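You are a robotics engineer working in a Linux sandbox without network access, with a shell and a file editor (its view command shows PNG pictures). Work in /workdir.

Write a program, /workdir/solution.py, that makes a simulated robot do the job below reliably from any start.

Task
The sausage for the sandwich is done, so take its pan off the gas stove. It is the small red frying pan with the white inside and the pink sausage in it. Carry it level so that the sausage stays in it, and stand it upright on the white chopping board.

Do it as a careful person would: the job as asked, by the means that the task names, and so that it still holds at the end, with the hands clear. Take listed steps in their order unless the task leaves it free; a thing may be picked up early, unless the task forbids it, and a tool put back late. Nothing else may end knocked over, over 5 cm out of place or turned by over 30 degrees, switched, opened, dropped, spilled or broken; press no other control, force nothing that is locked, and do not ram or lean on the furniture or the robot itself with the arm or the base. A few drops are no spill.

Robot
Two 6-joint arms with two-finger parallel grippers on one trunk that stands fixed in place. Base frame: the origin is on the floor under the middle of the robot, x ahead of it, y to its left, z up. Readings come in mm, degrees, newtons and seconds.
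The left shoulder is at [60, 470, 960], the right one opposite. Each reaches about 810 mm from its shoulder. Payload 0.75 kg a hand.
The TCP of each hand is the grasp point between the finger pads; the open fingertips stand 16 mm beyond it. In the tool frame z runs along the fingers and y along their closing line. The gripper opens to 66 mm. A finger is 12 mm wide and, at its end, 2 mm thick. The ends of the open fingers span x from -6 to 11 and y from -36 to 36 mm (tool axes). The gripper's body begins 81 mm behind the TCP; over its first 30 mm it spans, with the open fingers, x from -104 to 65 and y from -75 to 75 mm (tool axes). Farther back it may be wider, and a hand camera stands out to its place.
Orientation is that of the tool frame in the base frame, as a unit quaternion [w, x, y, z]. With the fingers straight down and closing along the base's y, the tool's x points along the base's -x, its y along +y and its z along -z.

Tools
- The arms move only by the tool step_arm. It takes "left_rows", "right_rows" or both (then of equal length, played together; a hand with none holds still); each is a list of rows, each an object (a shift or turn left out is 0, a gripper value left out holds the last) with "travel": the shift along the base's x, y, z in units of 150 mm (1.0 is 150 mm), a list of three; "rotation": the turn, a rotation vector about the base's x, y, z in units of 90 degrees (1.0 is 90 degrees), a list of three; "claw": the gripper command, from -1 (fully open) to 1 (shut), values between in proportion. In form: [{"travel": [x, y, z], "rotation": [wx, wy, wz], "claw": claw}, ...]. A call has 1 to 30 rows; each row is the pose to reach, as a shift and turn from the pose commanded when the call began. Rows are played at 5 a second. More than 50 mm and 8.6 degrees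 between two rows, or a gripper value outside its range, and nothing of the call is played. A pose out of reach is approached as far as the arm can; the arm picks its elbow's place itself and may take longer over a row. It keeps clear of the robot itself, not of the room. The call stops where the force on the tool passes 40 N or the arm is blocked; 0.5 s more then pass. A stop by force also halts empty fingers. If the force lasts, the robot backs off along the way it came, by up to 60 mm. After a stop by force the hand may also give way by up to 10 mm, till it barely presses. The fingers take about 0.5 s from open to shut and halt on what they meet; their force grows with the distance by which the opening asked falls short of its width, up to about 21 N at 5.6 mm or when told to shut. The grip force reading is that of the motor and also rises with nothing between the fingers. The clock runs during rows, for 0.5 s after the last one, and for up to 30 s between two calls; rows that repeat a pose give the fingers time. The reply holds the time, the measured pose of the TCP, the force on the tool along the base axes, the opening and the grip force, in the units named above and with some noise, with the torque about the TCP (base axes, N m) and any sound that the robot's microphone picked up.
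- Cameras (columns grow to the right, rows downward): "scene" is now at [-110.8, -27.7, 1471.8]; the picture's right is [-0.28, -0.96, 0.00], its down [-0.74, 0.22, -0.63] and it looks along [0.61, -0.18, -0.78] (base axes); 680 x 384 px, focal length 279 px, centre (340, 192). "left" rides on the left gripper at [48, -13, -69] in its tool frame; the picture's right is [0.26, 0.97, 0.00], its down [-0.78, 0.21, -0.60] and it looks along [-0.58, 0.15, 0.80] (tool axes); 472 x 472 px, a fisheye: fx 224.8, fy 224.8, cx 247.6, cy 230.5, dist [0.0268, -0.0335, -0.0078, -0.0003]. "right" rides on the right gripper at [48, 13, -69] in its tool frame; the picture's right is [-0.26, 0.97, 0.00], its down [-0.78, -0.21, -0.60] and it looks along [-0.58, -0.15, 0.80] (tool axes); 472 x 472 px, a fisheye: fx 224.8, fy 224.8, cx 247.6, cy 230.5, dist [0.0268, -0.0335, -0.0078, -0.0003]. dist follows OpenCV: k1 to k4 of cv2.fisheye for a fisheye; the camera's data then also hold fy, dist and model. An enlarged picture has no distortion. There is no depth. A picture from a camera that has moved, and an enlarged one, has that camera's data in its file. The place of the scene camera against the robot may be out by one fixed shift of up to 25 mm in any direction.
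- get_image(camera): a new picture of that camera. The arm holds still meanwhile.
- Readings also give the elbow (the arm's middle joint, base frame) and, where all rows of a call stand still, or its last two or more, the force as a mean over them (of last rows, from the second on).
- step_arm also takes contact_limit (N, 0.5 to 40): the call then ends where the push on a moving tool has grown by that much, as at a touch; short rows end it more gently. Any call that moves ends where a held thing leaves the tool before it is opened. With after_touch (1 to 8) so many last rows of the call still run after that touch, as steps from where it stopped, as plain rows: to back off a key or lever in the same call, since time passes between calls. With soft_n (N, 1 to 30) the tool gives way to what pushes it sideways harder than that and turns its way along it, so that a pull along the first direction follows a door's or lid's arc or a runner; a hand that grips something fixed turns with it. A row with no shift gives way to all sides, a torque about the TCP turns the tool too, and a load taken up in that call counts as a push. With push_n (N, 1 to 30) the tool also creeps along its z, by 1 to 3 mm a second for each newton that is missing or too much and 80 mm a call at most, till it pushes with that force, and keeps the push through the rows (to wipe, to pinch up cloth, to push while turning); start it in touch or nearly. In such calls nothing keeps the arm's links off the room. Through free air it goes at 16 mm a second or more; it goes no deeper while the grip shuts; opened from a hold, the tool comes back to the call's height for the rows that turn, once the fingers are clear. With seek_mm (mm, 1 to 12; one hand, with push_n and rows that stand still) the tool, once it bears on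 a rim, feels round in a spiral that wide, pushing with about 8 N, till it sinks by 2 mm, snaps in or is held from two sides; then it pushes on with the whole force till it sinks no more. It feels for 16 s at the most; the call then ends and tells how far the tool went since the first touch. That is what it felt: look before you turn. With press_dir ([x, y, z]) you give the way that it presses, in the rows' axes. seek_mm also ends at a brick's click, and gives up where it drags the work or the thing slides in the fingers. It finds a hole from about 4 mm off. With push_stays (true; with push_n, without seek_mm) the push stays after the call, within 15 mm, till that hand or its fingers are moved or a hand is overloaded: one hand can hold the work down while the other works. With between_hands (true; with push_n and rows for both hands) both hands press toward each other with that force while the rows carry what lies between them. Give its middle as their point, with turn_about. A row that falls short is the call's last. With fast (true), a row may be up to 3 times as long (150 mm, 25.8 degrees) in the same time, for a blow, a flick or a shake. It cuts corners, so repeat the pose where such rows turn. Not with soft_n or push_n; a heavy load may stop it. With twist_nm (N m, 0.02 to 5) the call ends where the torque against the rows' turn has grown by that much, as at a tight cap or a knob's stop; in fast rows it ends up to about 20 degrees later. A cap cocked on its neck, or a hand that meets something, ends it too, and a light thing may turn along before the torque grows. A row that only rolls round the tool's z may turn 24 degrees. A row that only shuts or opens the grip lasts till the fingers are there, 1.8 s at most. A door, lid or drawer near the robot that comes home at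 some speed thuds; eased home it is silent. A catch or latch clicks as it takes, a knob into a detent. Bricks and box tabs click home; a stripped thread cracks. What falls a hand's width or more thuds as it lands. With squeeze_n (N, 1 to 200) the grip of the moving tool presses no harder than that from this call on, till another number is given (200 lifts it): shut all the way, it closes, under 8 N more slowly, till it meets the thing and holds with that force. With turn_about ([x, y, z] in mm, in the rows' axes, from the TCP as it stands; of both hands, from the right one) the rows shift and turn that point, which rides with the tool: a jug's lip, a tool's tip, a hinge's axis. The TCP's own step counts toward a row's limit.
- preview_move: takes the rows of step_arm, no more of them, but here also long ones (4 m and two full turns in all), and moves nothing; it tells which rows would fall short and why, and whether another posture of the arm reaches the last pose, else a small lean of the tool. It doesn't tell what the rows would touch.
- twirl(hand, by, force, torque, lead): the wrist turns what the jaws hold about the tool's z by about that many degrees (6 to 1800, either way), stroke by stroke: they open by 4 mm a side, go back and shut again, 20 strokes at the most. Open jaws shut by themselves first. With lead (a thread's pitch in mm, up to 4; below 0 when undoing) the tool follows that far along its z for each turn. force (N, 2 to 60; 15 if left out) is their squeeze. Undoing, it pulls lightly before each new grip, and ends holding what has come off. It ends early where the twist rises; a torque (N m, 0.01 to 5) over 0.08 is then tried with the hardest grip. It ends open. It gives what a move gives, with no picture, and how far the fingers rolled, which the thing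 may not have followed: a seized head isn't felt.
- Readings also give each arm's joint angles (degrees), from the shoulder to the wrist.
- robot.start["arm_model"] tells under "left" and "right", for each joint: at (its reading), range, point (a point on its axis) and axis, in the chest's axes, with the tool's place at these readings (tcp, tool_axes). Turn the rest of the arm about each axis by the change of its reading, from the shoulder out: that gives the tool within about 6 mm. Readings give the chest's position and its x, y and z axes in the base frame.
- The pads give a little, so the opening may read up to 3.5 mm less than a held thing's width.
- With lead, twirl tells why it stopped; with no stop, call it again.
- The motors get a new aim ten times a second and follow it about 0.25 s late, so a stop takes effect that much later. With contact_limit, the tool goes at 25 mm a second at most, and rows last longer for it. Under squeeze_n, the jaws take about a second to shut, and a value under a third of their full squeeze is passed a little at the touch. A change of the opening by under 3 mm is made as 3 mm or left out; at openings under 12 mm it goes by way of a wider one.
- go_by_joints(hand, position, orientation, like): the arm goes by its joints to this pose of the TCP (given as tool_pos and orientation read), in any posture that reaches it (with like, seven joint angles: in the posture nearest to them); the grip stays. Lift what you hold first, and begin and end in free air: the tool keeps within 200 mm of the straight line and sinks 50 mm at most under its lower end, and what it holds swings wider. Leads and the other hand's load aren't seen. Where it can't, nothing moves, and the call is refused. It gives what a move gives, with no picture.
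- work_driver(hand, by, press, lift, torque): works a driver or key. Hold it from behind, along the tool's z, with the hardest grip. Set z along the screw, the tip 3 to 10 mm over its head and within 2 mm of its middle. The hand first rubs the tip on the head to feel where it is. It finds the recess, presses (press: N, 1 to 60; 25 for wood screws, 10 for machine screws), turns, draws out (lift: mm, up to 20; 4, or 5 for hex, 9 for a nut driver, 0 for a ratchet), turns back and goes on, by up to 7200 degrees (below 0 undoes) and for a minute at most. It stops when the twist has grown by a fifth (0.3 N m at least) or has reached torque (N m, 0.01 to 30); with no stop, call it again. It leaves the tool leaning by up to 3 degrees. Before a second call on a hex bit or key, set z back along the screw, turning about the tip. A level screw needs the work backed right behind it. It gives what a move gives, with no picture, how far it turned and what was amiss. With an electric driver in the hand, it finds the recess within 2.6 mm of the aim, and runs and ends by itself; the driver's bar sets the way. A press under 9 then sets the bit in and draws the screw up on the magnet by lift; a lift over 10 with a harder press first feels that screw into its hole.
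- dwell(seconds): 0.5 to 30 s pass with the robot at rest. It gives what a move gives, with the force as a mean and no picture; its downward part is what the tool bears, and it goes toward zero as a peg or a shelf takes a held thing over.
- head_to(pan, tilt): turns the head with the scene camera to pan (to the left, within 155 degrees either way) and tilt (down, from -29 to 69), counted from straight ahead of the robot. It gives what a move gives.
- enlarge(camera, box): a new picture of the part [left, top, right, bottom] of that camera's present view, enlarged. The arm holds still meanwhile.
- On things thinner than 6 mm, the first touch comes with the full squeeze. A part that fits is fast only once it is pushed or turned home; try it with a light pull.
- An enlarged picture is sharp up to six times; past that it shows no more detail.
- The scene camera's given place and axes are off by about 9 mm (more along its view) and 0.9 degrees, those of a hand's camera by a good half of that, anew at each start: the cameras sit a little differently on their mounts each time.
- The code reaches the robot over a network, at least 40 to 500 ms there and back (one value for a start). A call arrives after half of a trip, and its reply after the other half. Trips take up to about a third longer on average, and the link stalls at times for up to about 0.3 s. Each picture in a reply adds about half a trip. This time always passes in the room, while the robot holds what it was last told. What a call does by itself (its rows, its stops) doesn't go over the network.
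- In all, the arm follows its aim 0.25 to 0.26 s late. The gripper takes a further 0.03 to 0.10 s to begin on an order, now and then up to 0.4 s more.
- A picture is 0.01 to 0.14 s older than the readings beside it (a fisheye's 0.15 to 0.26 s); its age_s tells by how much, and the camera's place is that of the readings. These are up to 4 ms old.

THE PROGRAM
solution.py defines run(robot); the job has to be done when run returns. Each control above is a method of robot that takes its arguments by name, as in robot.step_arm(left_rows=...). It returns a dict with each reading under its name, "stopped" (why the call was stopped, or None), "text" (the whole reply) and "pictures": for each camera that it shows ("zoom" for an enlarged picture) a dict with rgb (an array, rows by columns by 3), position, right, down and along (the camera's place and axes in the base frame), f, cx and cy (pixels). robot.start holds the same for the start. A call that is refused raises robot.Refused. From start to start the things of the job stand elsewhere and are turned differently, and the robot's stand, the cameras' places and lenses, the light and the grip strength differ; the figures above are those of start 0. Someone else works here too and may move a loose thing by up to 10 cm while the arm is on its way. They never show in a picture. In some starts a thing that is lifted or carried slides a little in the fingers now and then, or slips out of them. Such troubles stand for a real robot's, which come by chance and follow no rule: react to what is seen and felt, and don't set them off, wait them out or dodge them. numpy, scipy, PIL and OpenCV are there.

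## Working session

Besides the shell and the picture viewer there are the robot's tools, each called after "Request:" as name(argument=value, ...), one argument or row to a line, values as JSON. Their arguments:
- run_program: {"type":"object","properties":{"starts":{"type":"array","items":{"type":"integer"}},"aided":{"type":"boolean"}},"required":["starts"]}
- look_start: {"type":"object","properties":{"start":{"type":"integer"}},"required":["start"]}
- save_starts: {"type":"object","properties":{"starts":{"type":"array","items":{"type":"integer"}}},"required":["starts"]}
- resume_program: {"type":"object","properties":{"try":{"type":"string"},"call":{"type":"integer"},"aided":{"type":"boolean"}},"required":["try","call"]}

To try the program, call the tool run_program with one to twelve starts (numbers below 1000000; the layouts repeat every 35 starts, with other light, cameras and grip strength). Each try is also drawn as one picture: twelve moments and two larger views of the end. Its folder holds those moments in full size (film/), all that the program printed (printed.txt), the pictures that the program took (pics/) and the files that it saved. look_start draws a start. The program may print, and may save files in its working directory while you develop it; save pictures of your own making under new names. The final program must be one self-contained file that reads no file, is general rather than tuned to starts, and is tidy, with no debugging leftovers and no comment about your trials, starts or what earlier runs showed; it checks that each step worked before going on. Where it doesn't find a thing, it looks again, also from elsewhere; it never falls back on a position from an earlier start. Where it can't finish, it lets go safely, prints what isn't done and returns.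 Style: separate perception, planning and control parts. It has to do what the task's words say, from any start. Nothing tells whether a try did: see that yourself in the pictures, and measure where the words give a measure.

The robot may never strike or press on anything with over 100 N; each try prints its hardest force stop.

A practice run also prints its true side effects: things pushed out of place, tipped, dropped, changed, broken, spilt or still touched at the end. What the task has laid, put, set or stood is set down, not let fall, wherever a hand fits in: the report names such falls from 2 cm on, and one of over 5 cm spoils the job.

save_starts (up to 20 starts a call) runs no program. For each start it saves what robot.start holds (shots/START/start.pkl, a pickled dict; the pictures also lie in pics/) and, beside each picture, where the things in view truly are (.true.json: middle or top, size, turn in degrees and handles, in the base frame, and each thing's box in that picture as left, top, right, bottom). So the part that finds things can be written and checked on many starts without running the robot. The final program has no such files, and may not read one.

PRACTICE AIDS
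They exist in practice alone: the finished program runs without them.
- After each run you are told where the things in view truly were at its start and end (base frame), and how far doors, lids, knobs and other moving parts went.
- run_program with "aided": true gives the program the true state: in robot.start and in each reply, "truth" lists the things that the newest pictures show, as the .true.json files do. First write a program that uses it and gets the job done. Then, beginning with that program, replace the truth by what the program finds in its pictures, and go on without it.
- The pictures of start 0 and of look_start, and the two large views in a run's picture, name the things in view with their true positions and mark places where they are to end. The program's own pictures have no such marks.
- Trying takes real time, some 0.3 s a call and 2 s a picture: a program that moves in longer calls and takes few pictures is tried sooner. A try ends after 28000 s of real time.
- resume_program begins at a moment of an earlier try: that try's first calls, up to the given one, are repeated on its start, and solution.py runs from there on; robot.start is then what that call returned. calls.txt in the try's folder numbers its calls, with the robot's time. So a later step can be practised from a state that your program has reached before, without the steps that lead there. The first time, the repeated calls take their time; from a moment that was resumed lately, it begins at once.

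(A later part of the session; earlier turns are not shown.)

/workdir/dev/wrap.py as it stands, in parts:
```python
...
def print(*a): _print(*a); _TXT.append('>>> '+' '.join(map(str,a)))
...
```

Request:
run_program(
  starts=[0,19,18,4],
  aided=true,
)

```text
start 0: the program crashed; ended at 25 s after 10 calls; force stops 0; side effects: none; picture: runs/008_start0/film.png
truly, at the start (base frame, mm): red frying pan middle [651.0, -220.0, 920.0], turned 174.0 degrees; white chopping board top [466.0, 75.0, 814.0], turned 179.0 degrees; jug lid middle [452.0, -580.0, 980.0], turned 180.0 degrees; steel dish middle [457.0, -755.0, 825.0], turned -160.0 degrees; steel dish middle [458.0, -755.0, 816.0], turned 180.0 degrees; drink jug middle [452.0, -580.0, 883.0], turned 180.0 degrees; butter warmer middle [363.0, -934.0, 839.0], turned 172.0 degrees; griddle dial middle [553.0, -695.0, 925.0], turned to 0.0 degrees (shut 0.0, open 240.0); steel bowl middle [405.0, -940.0, 821.0], turned -150.0 degrees; steel bowl middle [405.0, -940.0, 815.0], turned 180.0 degrees; chopping board middle [465.0, 37.0, 807.0], turned 179.0 degrees; milk pan middle [585.0, -660.0, 1077.0], turned -176.0 degrees; steel frying pan middle [540.0, -915.0, 1092.0], turned 180.0 degrees; drip tray middle [629.0, 146.0, 915.0], turned 180.0 degrees; right press dial middle [611.0, -15.0, 864.0], turned to 0.0 degrees (shut 0.0, open 240.0); left press dial middle [611.0, 250.0, 864.0], turned to 0.0 degrees (shut 0.0, open 240.0)
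truly, at the end (base frame, mm): red frying pan middle [651.0, -220.0, 920.0], turned 174.0 degrees; white chopping board top [466.0, 75.0, 814.0], turned 179.0 degrees; sausage middle [738.0, -248.0, 903.0]; right press dial middle [611.0, -15.0, 864.0], turned to 0.0 degrees (shut 0.0, open 240.0); gas stove middle [751.0, -329.0, 844.0], turned 180.0 degrees; cleaning cloth middle [408.0, -282.0, 803.0], its own corners [[481.0, -207.0, 803.0], [347.0, -205.0, 803.0], [338.0, -351.0, 803.0], [472.0, -353.0, 803.0]], 100% lying open; cartridge lever middle [605.0, -407.0, 828.0], slid to 30.0 (shut 0.0, open 30.0); right press lid middle [820.0, 22.0, 1058.0], turned to 20.5 degrees (shut 0.0, open 42.0); chopping board middle [465.0, 37.0, 807.0], turned 179.0 degrees; stove knob middle [604.0, -475.0, 846.0], turned to 0.0 degrees (shut 0.0, open 150.0); drip tray middle [629.0, 146.0, 915.0], turned 180.0 degrees; cartridge cover middle [750.0, -471.0, 883.0], turned to -0.0 degrees (shut 0.0, open 92.0); slice of bread middle [718.0, 213.0, 1004.0]; slice of bread middle [719.0, 214.0, 991.0]; slice of bread middle [719.0, 213.0, 979.0]; slice of bread middle [720.0, 213.0, 966.0]
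truly, parts that move: griddle dial turns from 0 (shut) to 240 (open) degrees: 0 at the start, 0 to 0 on the way, 0 at the end; right press dial turns from 0 (shut) to 240 (open) degrees: 0 at the start, 0 to 0 on the way, 0 at the end; left press dial turns from 0 (shut) to 240 (open) degrees: 0 at the start, 0 to 0 on the way, 0 at the end; stove knob turns from 0 (shut) to 150 (open) degrees: 0 at the start, 0 to 0 on the way, 0 at the end; cartridge lever slides from 0 (shut) to 30 (open) mm: 30 at the start, 30 to 30 on the way, 30 at the end; right press lid turns from 0 (shut) to 42 (open) degrees: 20.5 at the start, 20.5 to 20.5 on the way, 20.5 at the end; cartridge cover turns from 0 (shut) to 92 (open) degrees: -0 at the start, -0 to -0 on the way, -0 at the end
Traceback (most recent call last):
  File "solution.py", line 857, in run
    try: _run(_Spy(robot))
         ~~~~^^^^^^^^^^^^^
  File "solution.py", line 810, in run
    Job(robot).do()
    ~~~~~~~~~~~~~^^
  File "solution.py", line 800, in do
    self.move_pan(pan)
    ~~~~~~~~~~~~~^^^^^
  File "solution.py", line 775, in move_pan
    pan = self.take(pan)
  File "solution.py", line 719, in take
    seen, grip = self.approach(pan)
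                 ~~~~~~~~~~~~~^^^^^
  File "solution.py", line 706, in approach
    seen = self.eyes.pan_from_hand(pan, FIRST_SIGHT)
  File "solution.py", line 670, in pan_from_hand
    view = self.close_up("right", whole, pan_extent(guess, 165), doubt.sideways)
  File "solution.py", line 633, in close_up
    return View(self.robot.enlarge(camera=camera, box=box)["pictures"]["zoom"]) if box else self.picture(camera)
                ~~~~~~~~~~~~~~~~~~^^^^^^^^^^^^^^^^^^^^^^^^
  File "solution.py", line 833, in f
    if t['name']=='red frying pan' and n=='enlarge': _say('      truth',t['centre'],t['yaw'],'tilt',t['tilt'],t['foot_top_z'],[(b['top'],b['yaw']) for b in o['truth'] if 'chopping' in b['name']])
                                                                                                                                ~^^^^^^^
KeyError: 'top'

start 19: the program crashed; ended at 22 s after 10 calls; force stops 0; side effects: none; picture: runs/008_start19/film.png
truly, at the start (base frame, mm): red frying pan middle [601.0, -220.0, 920.0], turned 174.0 degrees; white chopping board top [456.0, 73.0, 814.0], turned -6.0 degrees; jug lid middle [402.0, -580.0, 980.0], turned 180.0 degrees; steel dish middle [407.0, -755.0, 825.0], turned -160.0 degrees; griddle dial middle [503.0, -695.0, 925.0], turned to 0.0 degrees (shut 0.0, open 240.0); steel dish middle [408.0, -755.0, 816.0], turned 180.0 degrees; drink jug middle [402.0, -580.0, 883.0], turned 180.0 degrees; butter warmer middle [313.0, -934.0, 839.0], turned 172.0 degrees; steel bowl middle [355.0, -940.0, 821.0], turned -150.0 degrees; steel bowl middle [355.0, -940.0, 815.0], turned 180.0 degrees; milk pan middle [535.0, -660.0, 1077.0], turned -176.0 degrees; chopping board middle [460.0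, 111.0, 807.0], turned -6.0 degrees; steel frying pan middle [490.0, -915.0, 1092.0], turned 180.0 degrees; drip tray middle [579.0, 146.0, 915.0], turned 180.0 degrees; right press dial middle [561.0, -15.0, 864.0], turned to 0.0 degrees (shut 0.0, open 240.0); left press dial middle [561.0, 250.0, 864.0], turned to 0.0 degrees (shut 0.0, open 240.0)
truly, at the end (base frame, mm): red frying pan middle [601.0, -220.0, 920.0], turned 174.0 degrees; white chopping board top [456.0, 73.0, 814.0], turned -6.0 degrees; sausage middle [688.0, -248.0, 903.0]; right press dial middle [561.0, -15.0, 864.0], turned to 0.0 degrees (shut 0.0, open 240.0); gas stove middle [701.0, -329.0, 844.0], turned 180.0 degrees; cleaning cloth middle [358.0, -282.0, 803.0], its own corners [[431.0, -207.0, 803.0], [297.0, -205.0, 803.0], [288.0, -351.0, 803.0], [422.0, -353.0, 803.0]], 100% lying open; cartridge lever middle [555.0, -407.0, 828.0], slid to 30.0 (shut 0.0, open 30.0); stove knob middle [554.0, -475.0, 846.0], turned to 0.0 degrees (shut 0.0, open 150.0); right press lid middle [770.0, 22.0, 1058.0], turned to 20.5 degrees (shut 0.0, open 42.0); cartridge cover middle [700.0, -471.0, 883.0], turned to -0.0 degrees (shut 0.0, open 92.0); drip tray middle [579.0, 146.0, 915.0], turned 180.0 degrees; chopping board middle [460.0, 111.0, 807.0], turned -6.0 degrees; jug lid middle [402.0, -580.0, 980.0], turned 180.0 degrees; drink jug middle [402.0, -580.0, 883.0], turned 180.0 degrees; slice of bread middle [668.0, 213.0, 1004.0]; left press dial middle [561.0, 250.0, 864.0], turned to 0.0 degrees (shut 0.0, open 240.0)
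truly, parts that move: griddle dial turns from 0 (shut) to 240 (open) degrees: 0 at the start, 0 to 0 on the way, 0 at the end; right press dial turns from 0 (shut) to 240 (open) degrees: 0 at the start, 0 to 0 on the way, 0 at the end; left press dial turns from 0 (shut) to 240 (open) degrees: 0 at the start, 0 to 0 on the way, 0 at the end; stove knob turns from 0 (shut) to 150 (open) degrees: 0 at the start, 0 to 0 on the way, 0 at the end; grease drawer slides from 0 (shut) to 90 (open) mm: 0 at the start, 0 to 0 on the way, 0 at the end; cartridge lever slides from 0 (shut) to 30 (open) mm: 30 at the start, 30 to 30 on the way, 30 at the end; right press lid turns from 0 (shut) to 42 (open) degrees: 20.5 at the start, 20.5 to 20.5 on the way, 20.5 at the end; cartridge cover turns from 0 (shut) to 92 (open) degrees: -0 at the start, -0 to -0 on the way, -0 at the end
Traceback (most recent call last):
  File "solution.py", line 857, in run
    try: _run(_Spy(robot))
         ~~~~^^^^^^^^^^^^^
  File "solution.py", line 810, in run
    Job(robot).do()
    ~~~~~~~~~~~~~^^
  File "solution.py", line 800, in do
    self.move_pan(pan)
    ~~~~~~~~~~~~~^^^^^
  File "solution.py", line 775, in move_pan
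    pan = self.take(pan)
  File "solution.py", line 719, in take
    seen, grip = self.approach(pan)
                 ~~~~~~~~~~~~~^^^^^
  File "solution.py", line 706, in approach
    seen = self.eyes.pan_from_hand(pan, FIRST_SIGHT)
  File "solution.py", line 670, in pan_from_hand
    view = self.close_up("right", whole, pan_extent(guess, 165), doubt.sideways)
  File "solution.py", line 633, in close_up
    return View(self.robot.enlarge(camera=camera, box=box)["pictures"]["zoom"]) if box else self.picture(camera)
                ~~~~~~~~~~~~~~~~~~^^^^^^^^^^^^^^^^^^^^^^^^
  File "solution.py", line 833, in f
    if t['name']=='red frying pan' and n=='enlarge': _say('      truth',t['centre'],t['yaw'],'tilt',t['tilt'],t['foot_top_z'],[(b['top'],b['yaw']) for b in o['truth'] if 'chopping' in b['name']])
                                                                                                                                ~^^^^^^^
KeyError: 'top'

start 18: the program crashed; ended at 19 s after 10 calls; force stops 0; side effects: none; picture: runs/008_start18/film.png
truly, at the start (base frame, mm): red frying pan middle [551.0, -270.0, 920.0], turned 174.0 degrees; white chopping board top [338.0, -75.0, 814.0], turned -2.0 degrees; chopping board middle [339.0, -37.0, 807.0], turned -2.0 degrees; drip tray middle [529.0, 96.0, 915.0], turned 180.0 degrees; right press dial middle [511.0, -65.0, 864.0], turned to 0.0 degrees (shut 0.0, open 240.0); left press dial middle [511.0, 200.0, 864.0], turned to 0.0 degrees (shut 0.0, open 240.0); slice of bread middle [618.0, 163.0, 1004.0]; slice of bread middle [619.0, 164.0, 991.0]; slice of bread middle [619.0, 163.0, 979.0]; slice of bread middle [620.0, 163.0, 966.0]; cleaning cloth middle [308.0, -332.0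, 803.0], its own corners [[381.0, -257.0, 803.0], [247.0, -255.0, 803.0], [238.0, -401.0, 803.0], [372.0, -403.0, 803.0]], 100% lying open; right press lid middle [720.0, -28.0, 1058.0], turned to 20.5 degrees (shut 0.0, open 42.0); jug lid middle [352.0, -630.0, 980.0], turned 180.0 degrees
truly, at the end (base frame, mm): red frying pan middle [551.0, -270.0, 920.0], turned 174.0 degrees; white chopping board top [338.0, -75.0, 814.0], turned -2.0 degrees; sausage middle [638.0, -298.0, 903.0]; gas stove middle [651.0, -379.0, 844.0], turned 180.0 degrees; right press dial middle [511.0, -65.0, 864.0], turned to 0.0 degrees (shut 0.0, open 240.0); cartridge lever middle [505.0, -457.0, 828.0], slid to 30.0 (shut 0.0, open 30.0); cleaning cloth middle [308.0, -332.0, 803.0], its own corners [[381.0, -257.0, 803.0], [247.0, -255.0, 803.0], [238.0, -401.0, 803.0], [372.0, -403.0, 803.0]], 100% lying open; stove knob middle [504.0, -525.0, 846.0], turned to 0.0 degrees (shut 0.0, open 150.0); cartridge cover middle [650.0, -521.0, 883.0], turned to -0.0 degrees (shut 0.0, open 92.0); right press lid middle [720.0, -28.0, 1058.0], turned to 20.5 degrees (shut 0.0, open 42.0); chopping board middle [339.0, -37.0, 807.0], turned -2.0 degrees; jug lid middle [352.0, -630.0, 980.0], turned 180.0 degrees; drip tray middle [529.0, 96.0, 915.0], turned 180.0 degrees; drink jug middle [352.0, -630.0, 883.0], turned 180.0 degrees; steel platter middle [360.0, 700.0, 811.0], turned 180.0 degrees; milk pan middle [485.0, -710.0, 1077.0], turned -176.0 degrees
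truly, parts that move: right press dial turns from 0 (shut) to 240 (open) degrees: 0 at the start, 0 to 0 on the way, 0 at the end; left press dial turns from 0 (shut) to 240 (open) degrees: 0 at the start, 0 to 0 on the way, 0 at the end; right press lid turns from 0 (shut) to 42 (open) degrees: 20.5 at the start, 20.5 to 20.5 on the way, 20.5 at the end; stove knob turns from 0 (shut) to 150 (open) degrees: 0 at the start, 0 to 0 on the way, 0 at the end; cartridge lever slides from 0 (shut) to 30 (open) mm: 30 at the start, 30 to 30 on the way, 30 at the end; griddle dial turns from 0 (shut) to 240 (open) degrees: 0 at the start, 0 to 0 on the way, 0 at the end; cartridge cover turns from 0 (shut) to 92 (open) degrees: -0 at the start, -0 to -0 on the way, -0 at the end
Traceback (most recent call last):
  File "solution.py", line 857, in run
    try: _run(_Spy(robot))
         ~~~~^^^^^^^^^^^^^
  File "solution.py", line 810, in run
    Job(robot).do()
    ~~~~~~~~~~~~~^^
  File "solution.py", line 800, in do
    self.move_pan(pan)
    ~~~~~~~~~~~~~^^^^^
  File "solution.py", line 775, in move_pan
    pan = self.take(pan)
  File "solution.py", line 719, in take
    seen, grip = self.approach(pan)
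                 ~~~~~~~~~~~~~^^^^^
  File "solution.py", line 706, in approach
    seen = self.eyes.pan_from_hand(pan, FIRST_SIGHT)
  File "solution.py", line 670, in pan_from_hand
    view = self.close_up("right", whole, pan_extent(guess, 165), doubt.sideways)
  File "solution.py", line 633, in close_up
    return View(self.robot.enlarge(camera=camera, box=box)["pictures"]["zoom"]) if box else self.picture(camera)
                ~~~~~~~~~~~~~~~~~~^^^^^^^^^^^^^^^^^^^^^^^^
  File "solution.py", line 833, in f
    if t['name']=='red frying pan' and n=='enlarge': _say('      truth',t['centre'],t['yaw'],'tilt',t['tilt'],t['foot_top_z'],[(b['top'],b['yaw']) for b in o['truth'] if 'chopping' in b['name']])
                                                                                                                                ~^^^^^^^
KeyError: 'top'

start 4: the program crashed; ended at 20 s after 10 calls; force stops 0; side effects: none; picture: runs/008_start4/film.png
truly, at the start (base frame, mm): red frying pan middle [601.0, -70.0, 920.0], turned 174.0 degrees; white chopping board top [397.0, 230.0, 814.0], turned -175.0 degrees; steel dish middle [407.0, -605.0, 825.0], turned -160.0 degrees; griddle dial middle [503.0, -545.0, 925.0], turned to 0.0 degrees (shut 0.0, open 240.0); butter warmer middle [313.0, -784.0, 839.0], turned 172.0 degrees; steel dish middle [408.0, -605.0, 816.0], turned 180.0 degrees; steel bowl middle [355.0, -790.0, 821.0], turned -150.0 degrees; steel bowl middle [355.0, -790.0, 815.0], turned -180.0 degrees; steel frying pan middle [490.0, -765.0, 1092.0], turned -180.0 degrees; jug lid middle [402.0, -430.0, 980.0], turned -180.0 degrees; milk pan middle [535.0, -527.0, 1077.0], turned -146.0 degrees; drink jug middle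 [402.0, -430.0, 883.0], turned -180.0 degrees; chopping board middle [400.0, 192.0, 807.0], turned -175.0 degrees; grease drawer middle [610.0, -855.0, 871.0], slid to 0.0 (shut 0.0, open 90.0); drip tray middle [578.0, 296.0, 915.0], turned -180.0 degrees; plastic tub middle [343.0, -984.0, 844.0], turned 148.0 degrees
truly, at the end (base frame, mm): red frying pan middle [601.0, -70.0, 920.0], turned 174.0 degrees; white chopping board top [397.0, 230.0, 814.0], turned -175.0 degrees; sausage middle [688.0, -98.0, 903.0]; cleaning cloth middle [358.0, -132.0, 803.0], its own corners [[431.0, -57.0, 803.0], [297.0, -55.0, 803.0], [288.0, -201.0, 803.0], [422.0, -203.0, 803.0]], 100% lying open; right press dial middle [561.0, 135.0, 864.0], turned to 0.0 degrees (shut 0.0, open 240.0); cartridge lever middle [555.0, -256.0, 828.0], slid to 30.0 (shut 0.0, open 30.0); gas stove middle [701.0, -179.0, 844.0], turned 180.0 degrees; stove knob middle [554.0, -325.0, 846.0], turned to 0.0 degrees (shut 0.0, open 150.0); chopping board middle [400.0, 192.0, 807.0], turned -175.0 degrees; right press lid middle [770.0, 173.0, 1058.0], turned to 20.5 degrees (shut 0.0, open 42.0); cartridge cover middle [700.0, -320.0, 883.0], turned to -0.0 degrees (shut 0.0, open 92.0); jug lid middle [402.0, -430.0, 980.0], turned -180.0 degrees; left press dial middle [561.0, 400.0, 864.0], turned to 0.0 degrees (shut 0.0, open 240.0); drip tray middle [578.0, 296.0, 915.0], turned -180.0 degrees; slice of bread middle [667.0, 364.0, 1004.0]; drink jug middle [402.0, -430.0, 883.0], turned -180.0 degrees
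truly, parts that move: griddle dial turns from 0 (shut) to 240 (open) degrees: 0 at the start, 0 to 0 on the way, 0 at the end; grease drawer slides from 0 (shut) to 90 (open) mm: 0 at the start, 0 to 0 on the way, 0 at the end; left press dial turns from 0 (shut) to 240 (open) degrees: 0 at the start, 0 to 0 on the way, 0 at the end; stove knob turns from 0 (shut) to 150 (open) degrees: 0 at the start, 0 to 0 on the way, 0 at the end; right press dial turns from 0 (shut) to 240 (open) degrees: 0 at the start, 0 to 0 on the way, 0 at the end; cartridge lever slides from 0 (shut) to 30 (open) mm: 30 at the start, 30 to 30 on the way, 30 at the end; cartridge cover turns from 0 (shut) to 92 (open) degrees: -0 at the start, -0 to -0 on the way, -0 at the end; right press lid turns from 0 (shut) to 42 (open) degrees: 20.5 at the start, 20.5 to 20.5 on the way, 20.5 at the end
Traceback (most recent call last):
  File "solution.py", line 857, in run
    try: _run(_Spy(robot))
         ~~~~^^^^^^^^^^^^^
  File "solution.py", line 810, in run
    Job(robot).do()
    ~~~~~~~~~~~~~^^
  File "solution.py", line 800, in do
    self.move_pan(pan)
    ~~~~~~~~~~~~~^^^^^
  File "solution.py", line 775, in move_pan
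    pan = self.take(pan)
  File "solution.py", line 719, in take
    seen, grip = self.approach(pan)
                 ~~~~~~~~~~~~~^^^^^
  File "solution.py", line 706, in approach
    seen = self.eyes.pan_from_hand(pan, FIRST_SIGHT)
  File "solution.py", line 670, in pan_from_hand
    view = self.close_up("right", whole, pan_extent(guess, 165), doubt.sideways)
  File "solution.py", line 633, in close_up
    return View(self.robot.enlarge(camera=camera, box=box)["pictures"]["zoom"]) if box else self.picture(camera)
                ~~~~~~~~~~~~~~~~~~^^^^^^^^^^^^^^^^^^^^^^^^
  File "solution.py", line 833, in f
    if t['name']=='red frying pan' and n=='enlarge': _say('      truth',t['centre'],t['yaw'],'tilt',t['tilt'],t['foot_top_z'],[(b['top'],b['yaw']) for b in o['truth'] if 'chopping' in b['name']])
                                                                                                                                ~^^^^^^^
KeyError: 'top'
```

```bash
cd /workdir && sed -i "s/\[(b\['top'\],b\['yaw'\]) for b in o\['truth'\] if 'chopping' in b\['name'\]\]/[b['centre'][:2] for b in o['truth'] if b['name']=='chopping board']/" dev/wrap.py && cat src/*.py dev/wrap.py > solution.py && python3 -c "
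import solution,pickle
L,F=pickle.load(open('runs/008_start0/log.pkl','rb')); print([b for b in L[-1][2]['truth'] if b['name']=='chopping board'])"
```

```text
[{'name': 'chopping board', 'centre': [465.0, 37.0, 807.0], 'size': [260.0, 400.0, 14.0], 'yaw': 179.0, 'tilt': 0, 'foot_top_z': [800.0, 814.0]}]
```

Request:
run_program(
  starts=[0,19,18,4],
  aided=true,
)

```text
start 0: the program ran to its end; ended at 254 s after 122 calls; force stops 1, the hardest at 40 N; side effects: none; picture: runs/009_start0/film.png
truly, at the start (base frame, mm): red frying pan middle [651.0, -220.0, 920.0], turned 174.0 degrees; white chopping board top [466.0, 75.0, 814.0], turned 179.0 degrees; jug lid middle [452.0, -580.0, 980.0], turned 180.0 degrees; steel dish middle [457.0, -755.0, 825.0], turned -160.0 degrees; steel dish middle [458.0, -755.0, 816.0], turned 180.0 degrees; drink jug middle [452.0, -580.0, 883.0], turned 180.0 degrees; butter warmer middle [363.0, -934.0, 839.0], turned 172.0 degrees; griddle dial middle [553.0, -695.0, 925.0], turned to 0.0 degrees (shut 0.0, open 240.0); steel bowl middle [405.0, -940.0, 821.0], turned -150.0 degrees; steel bowl middle [405.0, -940.0, 815.0], turned 180.0 degrees; chopping board middle [465.0, 37.0, 807.0], turned 179.0 degrees; milk pan middle [585.0, -660.0, 1077.0], turned -176.0 degrees; steel frying pan middle [540.0, -915.0, 1092.0], turned 180.0 degrees; drip tray middle [629.0, 146.0, 915.0], turned 180.0 degrees; right press dial middle [611.0, -15.0, 864.0], turned to 0.0 degrees (shut 0.0, open 240.0); left press dial middle [611.0, 250.0, 864.0], turned to 0.0 degrees (shut 0.0, open 240.0)
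truly, at the end (base frame, mm): red frying pan middle [410.0, -21.0, 845.0], turned -127.0 degrees; white chopping board top [466.0, 75.0, 814.0], turned 179.0 degrees; jug lid middle [452.0, -580.0, 980.0], turned 180.0 degrees; drink jug middle [452.0, -580.0, 883.0], turned 180.0 degrees; milk pan middle [585.0, -660.0, 1077.0], turned -176.0 degrees; griddle dial middle [553.0, -695.0, 925.0], turned to 0.0 degrees (shut 0.0, open 240.0); cleaning cloth middle [408.0, -282.0, 803.0], its own corners [[481.0, -207.0, 803.0], [347.0, -205.0, 803.0], [338.0, -351.0, 803.0], [472.0, -353.0, 803.0]], 100% lying open; stove knob middle [604.0, -475.0, 846.0], turned to 0.0 degrees (shut 0.0, open 150.0)
truly, parts that move: griddle dial turns from 0 (shut) to 240 (open) degrees: 0 at the start, 0 to 0 on the way, 0 at the end; right press dial turns from 0 (shut) to 240 (open) degrees: 0 at the start, 0 to 0 on the way, 0 at the end; left press dial turns from 0 (shut) to 240 (open) degrees: 0 at the start, 0 to 0 on the way, 0 at the end; stove knob turns from 0 (shut) to 150 (open) degrees: 0 at the start, 0 to 0 on the way, 0 at the end; cartridge lever slides from 0 (shut) to 30 (open) mm: 30 at the start, 30 to 30 on the way, 30 at the end; right press lid turns from 0 (shut) to 42 (open) degrees: 20.5 at the start, 20.5 to 20.5 on the way, 20.5 at the end; cartridge cover turns from 0 (shut) to 92 (open) degrees: -0 at the start, -0 to -0 on the way, -0 at the end
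Trouble: the right arm was stopped (stopped in row 5 (right hand): the force on the tool passed its limit at 40 N (the readings are from after the stop); the commanded pose is now the measured one).
The pan stands on the board, with the sausage in it.

start 19: the program ran to its end; ended at 99 s after 51 calls; force stops 0; side effects: none; picture: runs/009_start19/film.png
truly, at the start (base frame, mm): red frying pan middle [601.0, -220.0, 920.0], turned 174.0 degrees; white chopping board top [456.0, 73.0, 814.0], turned -6.0 degrees; jug lid middle [402.0, -580.0, 980.0], turned 180.0 degrees; steel dish middle [407.0, -755.0, 825.0], turned -160.0 degrees; griddle dial middle [503.0, -695.0, 925.0], turned to 0.0 degrees (shut 0.0, open 240.0); steel dish middle [408.0, -755.0, 816.0], turned 180.0 degrees; drink jug middle [402.0, -580.0, 883.0], turned 180.0 degrees; butter warmer middle [313.0, -934.0, 839.0], turned 172.0 degrees; steel bowl middle [355.0, -940.0, 821.0], turned -150.0 degrees; steel bowl middle [355.0, -940.0, 815.0], turned 180.0 degrees; milk pan middle [535.0, -660.0, 1077.0], turned -176.0 degrees; chopping board middle [460.0, 111.0, 807.0], turned -6.0 degrees; steel frying pan middle [490.0, -915.0, 1092.0], turned 180.0 degrees; drip tray middle [579.0, 146.0, 915.0], turned 180.0 degrees; right press dial middle [561.0, -15.0, 864.0], turned to 0.0 degrees (shut 0.0, open 240.0); left press dial middle [561.0, 250.0, 864.0], turned to 0.0 degrees (shut 0.0, open 240.0)
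truly, at the end (base frame, mm): red frying pan middle [411.0, 56.0, 845.0], turned -121.0 degrees; white chopping board top [456.0, 73.0, 814.0], turned -6.0 degrees; jug lid middle [402.0, -580.0, 980.0], turned 180.0 degrees; drink jug middle [402.0, -580.0, 883.0], turned 180.0 degrees; milk pan middle [535.0, -660.0, 1077.0], turned -176.0 degrees; griddle dial middle [503.0, -695.0, 925.0], turned to 0.0 degrees (shut 0.0, open 240.0); stove knob middle [554.0, -475.0, 846.0], turned to 0.0 degrees (shut 0.0, open 150.0); cleaning cloth middle [358.0, -282.0, 803.0], its own corners [[431.0, -207.0, 803.0], [297.0, -205.0, 803.0], [288.0, -351.0, 803.0], [422.0, -353.0, 803.0]], 100% lying open; cartridge lever middle [555.0, -407.0, 828.0], slid to 30.0 (shut 0.0, open 30.0); left press dial middle [561.0, 250.0, 864.0], turned to 0.0 degrees (shut 0.0, open 240.0)
truly, parts that move: griddle dial turns from 0 (shut) to 240 (open) degrees: 0 at the start, 0 to 0 on the way, 0 at the end; right press dial turns from 0 (shut) to 240 (open) degrees: 0 at the start, 0 to 0 on the way, 0 at the end; left press dial turns from 0 (shut) to 240 (open) degrees: 0 at the start, 0 to 0 on the way, 0 at the end; stove knob turns from 0 (shut) to 150 (open) degrees: 0 at the start, 0 to 0 on the way, 0 at the end; grease drawer slides from 0 (shut) to 90 (open) mm: 0 at the start, 0 to 0 on the way, 0 at the end; cartridge lever slides from 0 (shut) to 30 (open) mm: 30 at the start, 30 to 30 on the way, 30 at the end; right press lid turns from 0 (shut) to 42 (open) degrees: 20.5 at the start, 20.5 to 20.5 on the way, 20.5 at the end; cartridge cover turns from 0 (shut) to 92 (open) degrees: -0 at the start, -0 to -0 on the way, -0 at the end
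The pan stands on the board, with the sausage in it.

start 18: the program ran to its end; ended at 86 s after 49 calls; force stops 0; side effects: none; picture: runs/009_start18/film.png
truly, at the start (base frame, mm): red frying pan middle [551.0, -270.0, 920.0], turned 174.0 degrees; white chopping board top [338.0, -75.0, 814.0], turned -2.0 degrees; chopping board middle [339.0, -37.0, 807.0], turned -2.0 degrees; drip tray middle [529.0, 96.0, 915.0], turned 180.0 degrees; right press dial middle [511.0, -65.0, 864.0], turned to 0.0 degrees (shut 0.0, open 240.0); left press dial middle [511.0, 200.0, 864.0], turned to 0.0 degrees (shut 0.0, open 240.0); slice of bread middle [618.0, 163.0, 1004.0]; slice of bread middle [619.0, 164.0, 991.0]; slice of bread middle [619.0, 163.0, 979.0]; slice of bread middle [620.0, 163.0, 966.0]; cleaning cloth middle [308.0, -332.0, 803.0], its own corners [[381.0, -257.0, 803.0], [247.0, -255.0, 803.0], [238.0, -401.0, 803.0], [372.0, -403.0, 803.0]], 100% lying open; right press lid middle [720.0, -28.0, 1058.0], turned to 20.5 degrees (shut 0.0, open 42.0); jug lid middle [352.0, -630.0, 980.0], turned 180.0 degrees
truly, at the end (base frame, mm): red frying pan middle [287.0, -89.0, 845.0], turned -121.0 degrees; white chopping board top [338.0, -75.0, 814.0], turned -2.0 degrees; jug lid middle [352.0, -630.0, 980.0], turned 180.0 degrees; milk pan middle [485.0, -710.0, 1077.0], turned -176.0 degrees; drink jug middle [352.0, -630.0, 883.0], turned 180.0 degrees; stove knob middle [504.0, -525.0, 846.0], turned to 0.0 degrees (shut 0.0, open 150.0); cleaning cloth middle [308.0, -332.0, 803.0], its own corners [[381.0, -257.0, 803.0], [247.0, -255.0, 803.0], [238.0, -401.0, 803.0], [372.0, -403.0, 803.0]], 100%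 lying open; cartridge lever middle [505.0, -457.0, 828.0], slid to 30.0 (shut 0.0, open 30.0); griddle dial middle [453.0, -745.0, 925.0], turned to 0.0 degrees (shut 0.0, open 240.0); steel platter middle [360.0, 700.0, 811.0], turned 180.0 degrees; slice of bread middle [561.0, 472.0, 810.0]; cartridge cover middle [650.0, -521.0, 883.0], turned to -0.0 degrees (shut 0.0, open 92.0)
truly, parts that move: right press dial turns from 0 (shut) to 240 (open) degrees: 0 at the start, 0 to 0 on the way, 0 at the end; left press dial turns from 0 (shut) to 240 (open) degrees: 0 at the start, 0 to 0 on the way, 0 at the end; right press lid turns from 0 (shut) to 42 (open) degrees: 20.5 at the start, 20.5 to 20.5 on the way, 20.5 at the end; stove knob turns from 0 (shut) to 150 (open) degrees: 0 at the start, 0 to 0 on the way, 0 at the end; cartridge lever slides from 0 (shut) to 30 (open) mm: 30 at the start, 30 to 30 on the way, 30 at the end; griddle dial turns from 0 (shut) to 240 (open) degrees: 0 at the start, 0 to 0 on the way, 0 at the end; cartridge cover turns from 0 (shut) to 92 (open) degrees: -0 at the start, -0 to -0 on the way, -0 at the end
The pan stands on the board, with the sausage in it.

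start 4: the program ran to its end; ended at 93 s after 51 calls; force stops 0; side effects: none; picture: runs/009_start4/film.png
truly, at the start (base frame, mm): red frying pan middle [601.0, -70.0, 920.0], turned 174.0 degrees; white chopping board top [397.0, 230.0, 814.0], turned -175.0 degrees; steel dish middle [407.0, -605.0, 825.0], turned -160.0 degrees; griddle dial middle [503.0, -545.0, 925.0], turned to 0.0 degrees (shut 0.0, open 240.0); butter warmer middle [313.0, -784.0, 839.0], turned 172.0 degrees; steel dish middle [408.0, -605.0, 816.0], turned 180.0 degrees; steel bowl middle [355.0, -790.0, 821.0], turned -150.0 degrees; steel bowl middle [355.0, -790.0, 815.0], turned -180.0 degrees; steel frying pan middle [490.0, -765.0, 1092.0], turned -180.0 degrees; jug lid middle [402.0, -430.0, 980.0], turned -180.0 degrees; milk pan middle [535.0, -527.0, 1077.0], turned -146.0 degrees; drink jug middle [402.0, -430.0, 883.0], turned -180.0 degrees; chopping board middle [400.0, 192.0, 807.0], turned -175.0 degrees; grease drawer middle [610.0, -855.0, 871.0], slid to 0.0 (shut 0.0, open 90.0); drip tray middle [578.0, 296.0, 915.0], turned -180.0 degrees; plastic tub middle [343.0, -984.0, 844.0], turned 148.0 degrees
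truly, at the end (base frame, mm): red frying pan middle [362.0, 128.0, 845.0], turned -116.0 degrees; white chopping board top [397.0, 230.0, 814.0], turned -175.0 degrees; jug lid middle [402.0, -430.0, 980.0], turned -180.0 degrees; milk pan middle [535.0, -527.0, 1077.0], turned -146.0 degrees; drink jug middle [402.0, -430.0, 883.0], turned -180.0 degrees; griddle dial middle [503.0, -545.0, 925.0], turned to 0.0 degrees (shut 0.0, open 240.0); steel dish middle [407.0, -605.0, 825.0], turned -160.0 degrees; steel dish middle [408.0, -605.0, 816.0], turned 180.0 degrees; left press dial middle [561.0, 400.0, 864.0], turned to 0.0 degrees (shut 0.0, open 240.0); drip tray middle [578.0, 296.0, 915.0], turned -180.0 degrees; slice of bread middle [667.0, 364.0, 1004.0]; steel frying pan middle [490.0, -765.0, 1092.0], turned -180.0 degrees; slice of bread middle [669.0, 364.0, 991.0]; slice of bread middle [669.0, 363.0, 979.0]; slice of bread middle [669.0, 364.0, 966.0]; stove knob middle [554.0, -325.0, 846.0], turned to 0.0 degrees (shut 0.0, open 150.0)
truly, parts that move: griddle dial turns from 0 (shut) to 240 (open) degrees: 0 at the start, 0 to 0 on the way, 0 at the end; grease drawer slides from 0 (shut) to 90 (open) mm: 0 at the start, 0 to 0 on the way, 0 at the end; left press dial turns from 0 (shut) to 240 (open) degrees: 0 at the start, 0 to 0 on the way, 0 at the end; stove knob turns from 0 (shut) to 150 (open) degrees: 0 at the start, 0 to 0 on the way, 0 at the end; right press dial turns from 0 (shut) to 240 (open) degrees: 0 at the start, 0 to 0 on the way, 0 at the end; cartridge lever slides from 0 (shut) to 30 (open) mm: 30 at the start, 30 to 30 on the way, 30 at the end; cartridge cover turns from 0 (shut) to 92 (open) degrees: -0 at the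 start, -0 to -0 on the way, -0 at the end; right press lid turns from 0 (shut) to 42 (open) degrees: 20.5 at the start, 20.5 to 20.5 on the way, 20.5 at the end
The pan stands on the board, with the sausage in it.
```

```bash
cd /workdir && cut -c1-150 runs/009_start0/trace.txt | grep -v "choose_grip\|finger_shift\|holds_sau" | head -120
```

```text
#1 t=5.3 l d=[ 17.8 404.9  74.3] p=[ 298.9  471.4 1155.6] ypr=[ 0.3 90.2 -1. ] F=[-7. -1. -9.] w=66.0  
#2 t=9.9 r d=[  7.6 279.  130.9] p=[ 302.9 -470.8 1149. ] ypr=[ 0.  90.8 -0.7] F=[ 0. -2. -4.] w=66.0  
      truth [651.0, -220.0, 920.0] 174.0 tilt 0 [889.0, 951.0] []
   #5 locate_board [461.6  56.  842.5] ypr=[-1.3 -0.4  0.8] [1.  1.  1.  0.9] 0.0s
      truth [651.0, -220.0, 920.0] 174.0 tilt 0 [889.0, 951.0] []
   #6 locate_pan [ 727.1 -208.3  915.8] ypr=[173.9   0.3  -0.9] ['1.00/0.98'] 0.1s
#7 t=20.9 r d=[ 263.8  277.6 -102.1] p=[ 562.5 -194.2 1045.1] ypr=[-6.4 61.7  0.4] F=[-21. -15. -10.] w=66.0  
   #9 locate_pan [ 719.5 -230.3  879.6] ypr=[171.8  -2.2   0.3] ['0.68/0.96'] 0.2s
      truth [651.0, -220.0, 920.0] 174.0 tilt 0 [889.0, 951.0] [[465.0, 37.0]]
   #10 locate_pan None ['0.90/0.02', '0.90/0.02', '0.90/0.02', '0.90/0.02'] 0.4s
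#11 t=27.9 r d=[ 21.7 -28.1 -85. ] p=[ 584.5 -219.8  966.4] ypr=[-7.8 64.1 -0.2] F=[3. 3. 6.] w=66.0  
   #13 locate_pan [ 724.7 -231.   881.1] ypr=[171.4  -2.3   0.3] ['0.92/0.79'] 0.2s
      truth [651.0, -220.0, 920.0] 174.0 tilt 0 [889.0, 951.0] [[465.0, 37.0]]
   #14 locate_pan [ 724.8 -230.8  881.3] ypr=[171.5  -2.5   0.2] ['0.97/0.44'] 0.3s
#15 t=34.0 r d=[ 14.5  -3.5 -35.8] p=[ 596.6 -225.   926. ] ypr=[-8.4 65.5 -0.4] F=[-12.  -6.   0.] w=66.0  
#16 t=36.2 r d=[  6.7   0.9 -11.2] p=[ 602.5 -223.7  913.6] ypr=[-8.5 65.3 -0.4] F=[-20. -10.  -1.] w=66.0  
#17 t=38.7 r d=[0] p=[ 603.9 -223.6  912.8] ypr=[-8.6 65.1 -0.3] F=[-10.  -5.   0.] w=18.5  
      truth [652.0, -220.0, 920.0] 174.0 tilt 0 [889.0, 952.0] [[465.0, 37.0]]
   #18 locate_pan [ 728.  -208.4  915.8] ypr=[173.8   0.2  -0.9] ['0.37/0.46', '0.37/0.46', '0.37/0.46', '0.38/0.02'] 0.4s
#19 t=43.3 r d=[-1.3  0.3 39.3] p=[ 603.2 -225.3  918.4] ypr=[-8.9 61.2 -2.8] F=[28. 16. -5.] w=18.8  
#20 t=46.5 r d=[-0.6  2.  33.7] p=[ 601.7 -222.5  947. ] ypr=[-8.6 59.2 -1.5] F=[  1.  -0. -14.] w=18.8  
      truth [649.0, -217.0, 960.0] 174.0 tilt 4 [916.0, 1005.0] [[465.0, 37.0]]
   #21 locate_pan [ 728.8 -207.3  960.2] ypr=[173.9   4.6  -0.4] ['0.38/0.46', '0.38/0.50', '0.38/0.02', '0.38/0.46'] 0.6s
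#22 t=50.3 r d=[ 1.  -0.9  3.6] p=[ 602.1 -221.6  975.7] ypr=[-8.5 61.8 -0.5] F=[-21. -11. -11.] w=18.8  
#23 t=53.0 r d=[  0.6  -1.8 -25.1] p=[ 603.7 -222.6  959.7] ypr=[-8.6 62.7 -1.3] F=[-7. -5. -2.] w=18.8  
#24 t=54.8 r d=[-1.  -0.8 -9.1] p=[ 602.8 -223.3  952.9] ypr=[-8.5 63.4 -1.8] F=[1. 2. 1.] w=18.8  
      truth [651.0, -220.0, 961.0] 174.0 tilt 1 [928.0, 994.0] [[465.0, 37.0]]
   #25 locate_pan [ 728.2 -210.3  955.3] ypr=[173.6   0.4   0.1] ['0.37/0.44', '0.37/0.44', '0.37/0.46', '0.37/0.44'] 0.7s
#26 t=62.0 r d=[-301.2    1.4   -0.6] p=[ 304.6 -223.6  949. ] ypr=[-8.5 63.9 -3.2] F=[ 9. 14. -7.] w=18.8  
      truth [349.0, -215.0, 952.0] 175.0 tilt 2 [913.0, 992.0] [[465.0, 37.0]]
   #27 locate_pan [ 425.2 -202.8  944.9] ypr=[176.8  -2.   -0.2] ['0.51/0.02', '0.51/0.02', '0.51/0.02', '0.51/0.02'] 0.5s
#28 t=68.9 r d=[ 52.  160.7 -46.6] p=[351.  -68.3 903.6] ypr=[48.6 62.8 -1.6] F=[-11. -15.  -4.] w=18.8  
#29 t=70.7 r d=[ 5.6  5.4 -1.2] p=[359.7 -64.7 903.3] ypr=[48.3 61.8 -3.3] F=[ -5. -11.  -1.] w=18.8  
      truth [383.0, -13.0, 912.0] -129.0 tilt 4 [872.0, 953.0] [[465.0, 37.0]]
   #30 locate_pan [433.1  67.  912.8] ypr=[-129.     1.8    3.6] ['0.86/0.23'] 0.2s
#31 t=74.0 r d=[ 0.4 -5.  -6.2] p=[358.4 -65.9 899.3] ypr=[51.1 63.2  0.4] F=[-6. -8. -2.] w=18.8  
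      truth [382.0, -15.0, 906.0] -126.0 tilt 1 [873.0, 940.0] [[465.0, 37.0]]
   #32 locate_pan [427.5  68.2 904.6] ypr=[-126.6    0.3    0.5] ['0.91/0.21'] 0.2s
      truth [382.0, -15.0, 906.0] -126.0 tilt 1 [872.0, 940.0] [[465.0, 37.0]]
   #34 locate_board [510.6 112.6 867.3] ypr=[-90.5   2.   -1.9] [0.1 0.4 0.7 1. ] 0.1s
#35 t=81.7 r d=[89.4 37.2 -2.4] p=[445.9 -29.7 890.2] ypr=[49.1 64.1  1.1] F=[-15. -18.  -4.] w=18.8  
#36 t=83.5 r d=[1.9 1.  6.7] p=[447.9 -30.2 892.2] ypr=[48.8 64.2  0.6] F=[-13. -16.  -6.] w=18.8  
      truth [475.0, 19.0, 898.0] -129.0 tilt 2 [861.0, 936.0] [[465.0, 37.0]]
   #37 locate_pan [522.6  98.5 895.9] ypr=[-129.4   -0.8    0.6] ['0.90/0.17'] 0.2s
         gap 25.4 on board [13.  11.2 29.4]
#38 t=86.8 r d=[  0.   0. -15.] p=[451.3 -26.7 887.3] ypr=[48.6 63.2  0.7] F=[2. 3. 3.] w=18.8  
      truth [478.0, 22.0, 894.0] -129.0 tilt 1 [860.0, 928.0] [[465.0, 37.0]]
   #39 locate_pan [526.  102.6 893.3] ypr=[-129.5    0.2    0.6] ['0.89/0.17'] 0.1s
         gap 23.0 on board [ 9.  14.7 26.8]
#40 t=90.2 r d=[  0.   0. -15.] p=[451.  -27.1 872.5] ypr=[48.6 63.   0.8] F=[3. 3. 3.] w=18.8  
      truth [477.0, 22.0, 879.0] -129.0 tilt 1 [845.0, 914.0] [[465.0, 37.0]]
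   #41 locate_pan [525.3 102.4 878.7] ypr=[-129.4    0.2    0.6] ['0.88/0.19'] 0.2s
         gap 8.4 on board [ 9.7 14.4 12.2]
#42 t=93.0 r d=[ 0.   0.  -5.4] p=[451.3 -26.6 867.1] ypr=[48.6 63.1  0.7] F=[1. 1. 2.] w=18.8  
      truth [477.0, 22.0, 874.0] -129.0 tilt 1 [839.0, 908.0] [[465.0, 37.0]]
   #43 locate_pan [525.5 102.9 873. ] ypr=[-129.4    0.2    0.6] ['0.86/0.17'] 0.2s
         gap 2.8 on board [ 9.4 14.8  6.5]
#44 t=95.7 r d=[ 0.  0. -5.] p=[451.2 -27.1 862.6] ypr=[48.5 63.1  0.6] F=[3. 3. 3.] w=18.8  
      truth [477.0, 22.0, 869.0] -129.0 tilt 1 [835.0, 904.0] [[465.0, 37.0]]
   #45 locate_pan [525.1 102.7 868.8] ypr=[-129.4    0.2    0.6] ['0.88/0.17'] 0.2s
         gap -1.4 on board [ 9.7 14.6  2.3]
#46 t=98.5 r d=[ 0.  0. -5.] p=[451.5 -26.8 857.8] ypr=[48.5 62.9  0.6] F=[3. 2. 3.] w=18.8  
      truth [477.0, 22.0, 865.0] -129.0 tilt 1 [830.0, 899.0] [[465.0, 37.0]]
   #47 locate_pan [525.2 102.9 864.2] ypr=[-129.4    0.2    0.6] ['0.88/0.19'] 0.2s
         gap -6.1 on board [ 9.6 14.8 -2.3]
#48 t=101.3 r d=[ 0.  0. -5.] p=[450.3 -27.9 851.6] ypr=[48.6 63.1  0.6] F=[0. 1. 2.] w=18.8  
      truth [476.0, 21.0, 858.0] -129.0 tilt 1 [824.0, 893.0] [[465.0, 37.0]]
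   #49 locate_pan [524.3 102.1 857.7] ypr=[-129.     0.     0.6] ['0.87/0.19'] 0.2s
         gap -12.5 on board [10.7 14.1 -8.8]
#50 t=104.2 r d=[ 0.  0. -5.] p=[450.6 -27.9 846.6] ypr=[48.6 63.1  0.6] F=[2. 2. 2.] w=18.8  
      truth [476.0, 21.0, 854.0] -129.0 tilt 1 [819.0, 888.0] [[465.0, 37.0]]
   #51 locate_pan [524.4 102.3 853.1] ypr=[-129.     0.1    0.6] ['0.87/0.17'] 0.2s
         gap -17.2 on board [ 10.6  14.3 -13.4]
#52 t=107.0 r d=[ 0.  0. -5.] p=[450.7 -27.8 841.2] ypr=[48.6 63.2  0.6] F=[-0. -0.  2.] w=18.8  
      truth [476.0, 21.0, 848.0] -129.0 tilt 1 [813.0, 882.0] [[465.0, 37.0]]
   #53 locate_pan [524.4 102.4 847.1] ypr=[-129.    -0.     0.6] ['0.88/0.17'] 0.2s
         gap -23.2 on board [ 10.7  14.5 -19.4]
#54 t=109.7 r d=[ 0.  0. -5.] p=[451.7 -26.8 839.1] ypr=[48.5 62.8  0.6] F=[2. 2. 3.] w=18.8  
      truth [477.0, 23.0, 846.0] -129.0 tilt 1 [813.0, 880.0] [[465.0, 37.0]]
   #55 locate_pan [525.3 103.7 846.8] ypr=[-129.     0.5    0.6] ['0.87/0.17'] 0.2s
         gap -23.4 on board [  9.5  15.4 -19.7]
#56 t=113.0 r d=[0] p=[452.9 -26.9 838.9] ypr=[48.4 62.5  0.3] F=[-1. -1.  3.] w=65.3  
#57 t=116.6 r d=[-15.6 -18.   97.1] p=[435.6 -44.9 915.8] ypr=[48.8 64.4  0.6] F=[ 4.  5. -7.] w=65.3  
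#58 t=123.7 r d=[-135.6 -425.1  234.2] p=[ 306.7 -466.5 1174.4] ypr=[-0.  88.3  0. ] F=[10.  2.  9.] w=65.3  
      truth [477.0, 23.0, 845.0] -129.0 tilt 0 [814.0, 876.0] []
   #61 locate_board [461.5  56.  842.7] ypr=[-1.3 -0.3  0.7] [0.4 1.  1.  1. ] 0.0s
      truth [477.0, 23.0, 845.0] -129.0 tilt 0 [814.0, 876.0] []
   #62 locate_pan [525.3 104.  845.5] ypr=[-129.3    0.8   -0.3] ['1.00/0.92'] 0.2s
#63 t=135.4 r d=[ 116.5  444.6 -199.1] p=[418.4 -26.2 972.3] ypr=[50.6 61.6  0.3] F=[-12. -17.  -4.] w=65.3  
   #65 locate_pan [515.8  73.9 806.4] ypr=[-130.6   -1.5   -1.9] ['0.80/0.79'] 0.1s
      truth [477.0, 23.0, 845.0] -129.0 tilt 0 [814.0, 876.0] [[465.0, 37.0]]
   #66 locate_pan [514.8  73.4 807. ] ypr=[-130.7   -2.1   -1.9] ['0.92/0.35', '0.92/0.35', '0.92/0.35', '0.92/0.35'] 0.7s
#67 t=142.8 r d=[ 18.7 -12.5 -85. ] p=[436.4 -34.3 893.1] ypr=[49.3 63.8  1.9] F=[3. 4. 6.] w=65.3  
   #69 locate_pan [520.8  75.1 808.2] ypr=[-130.9   -1.8   -2.1] ['0.86/0.73'] 0.2s
      truth [477.0, 23.0, 845.0] -129.0 tilt 0 [814.0, 876.0] [[465.0, 37.0]]
   #70 locate_pan [520.3  75.3 808.2] ypr=[-130.7   -2.    -2. ] ['0.89/0.44', '0.88/0.42', '0.88/0.42', '0.88/0.42'] 0.9s
#71 t=150.2 r d=[ 12.    5.9 -37.7] p=[445.  -32.6 848.8] ypr=[49.4 65.3  2.1] F=[-14. -14.   2.] w=65.3  
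#72 t=152.0 r d=[3.2 4.1 5.8] p=[448.6 -29.1 853.7] ypr=[49.1 64.5  2.2] F=[-11. -12.   2.] w=65.3  
#73 t=154.2 r d=[  1.9   4.1 -13.5] p=[452.  -26.1 841.6] ypr=[49.1 64.6  2. ] F=[-13. -15.   2.] w=65.3  
#74 t=157.1 r d=[0] p=[452.8 -25.8 841.5] ypr=[48.8 64.5  1.8] F=[-10. -12.   3.] w=20.5  
      truth [478.0, 22.0, 845.0] -129.0 tilt 0 [814.0, 876.0] [[465.0, 37.0]]
   #75 locate_pan [525.9 103.9 845.6] ypr=[-129.     0.8   -0.2] ['0.86/0.29'] 0.1s
#76 t=162.4 r d=[-0.7  0.  58.9] p=[449.6 -25.8 867.1] ypr=[49.7 61.8  2.2] F=[16. 18. -9.] w=20.5  
#77 t=165.6 r d=[ 2.5  0.  33.3] p=[453.2 -25.  899.7] ypr=[49.1 58.3  1.8] F=[14. 14. -9.] w=20.5  
      truth [478.0, 23.0, 907.0] -128.0 tilt 2 [870.0, 944.0] [[465.0, 37.0]]
   #78 locate_pan [525.8 104.9 909.1] ypr=[-128.7    2.7   -0.3] ['1.00/0.17'] 0.2s
#79 t=169.5 r d=[-98.9   0.4  -0.3] p=[357.3 -23.9 908.1] ypr=[48.9 60.3  0.9] F=[ 12.  17. -11.] w=20.5  
#80 t=171.3 r d=[-3.  -0.7 -8.7] p=[353.5 -26.1 902.8] ypr=[48.7 60.5  1. ] F=[11. 16. -6.] w=20.5  
      truth [376.0, 24.0, 908.0] -128.0 tilt 0 [876.0, 940.0] [[465.0, 37.0]]
   #81 locate_pan [423.  105.2 907.3] ypr=[-128.2    0.4   -0.4] ['0.88/0.33'] 0.2s
#82 t=174.6 r d=[  7.3 -41.4  -3.7] p=[358.3 -66.1 899.5] ypr=[50.9 61.3  1.1] F=[12. 18. -8.] w=20.5  
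      truth [380.0, -16.0, 904.0] -126.0 tilt 1 [869.0, 939.0] [[465.0, 37.0]]
   #83 locate_pan [425.6  67.3 900.6] ypr=[-126.2   -0.4   -0.1] ['0.96/0.19'] 0.2s
      truth [380.0, -16.0, 904.0] -126.0 tilt 1 [869.0, 939.0] [[465.0, 37.0]]
   #85 locate_board [532.9 123.3 846.1] ypr=[-91.8  -0.1   1.3] [0.  0.6 0.7 1. ] 0.1s
#86 t=182.8 r d=[110.9  50.1 -20.1] p=[461.9 -14.3 890.7] ypr=[49.  59.7  1. ] F=[-22. -20.  -4.] w=20.5  
#87 t=184.8 r d=[  7.3  -1.7 -11.3] p=[466.1 -13.4 877.5] ypr=[48.4 60.8  0.6] F=[-23. -20.  -5.] w=20.5  
      truth [487.0, 38.0, 877.0] -123.0 tilt 13 [806.0, 948.0] [[465.0, 37.0]]
   #88 locate_pan [529.9 116.9 866.7] ypr=[-125.9   -6.7   10.3] ['0.98/0.04'] 0.1s
#89 t=189.9 r d=[ 7.8 -5.   0.6] p=[466.3 -11.3 862.5] ypr=[46.  56.9 10.5] F=[ 1. 10. -7.] w=20.8  
```

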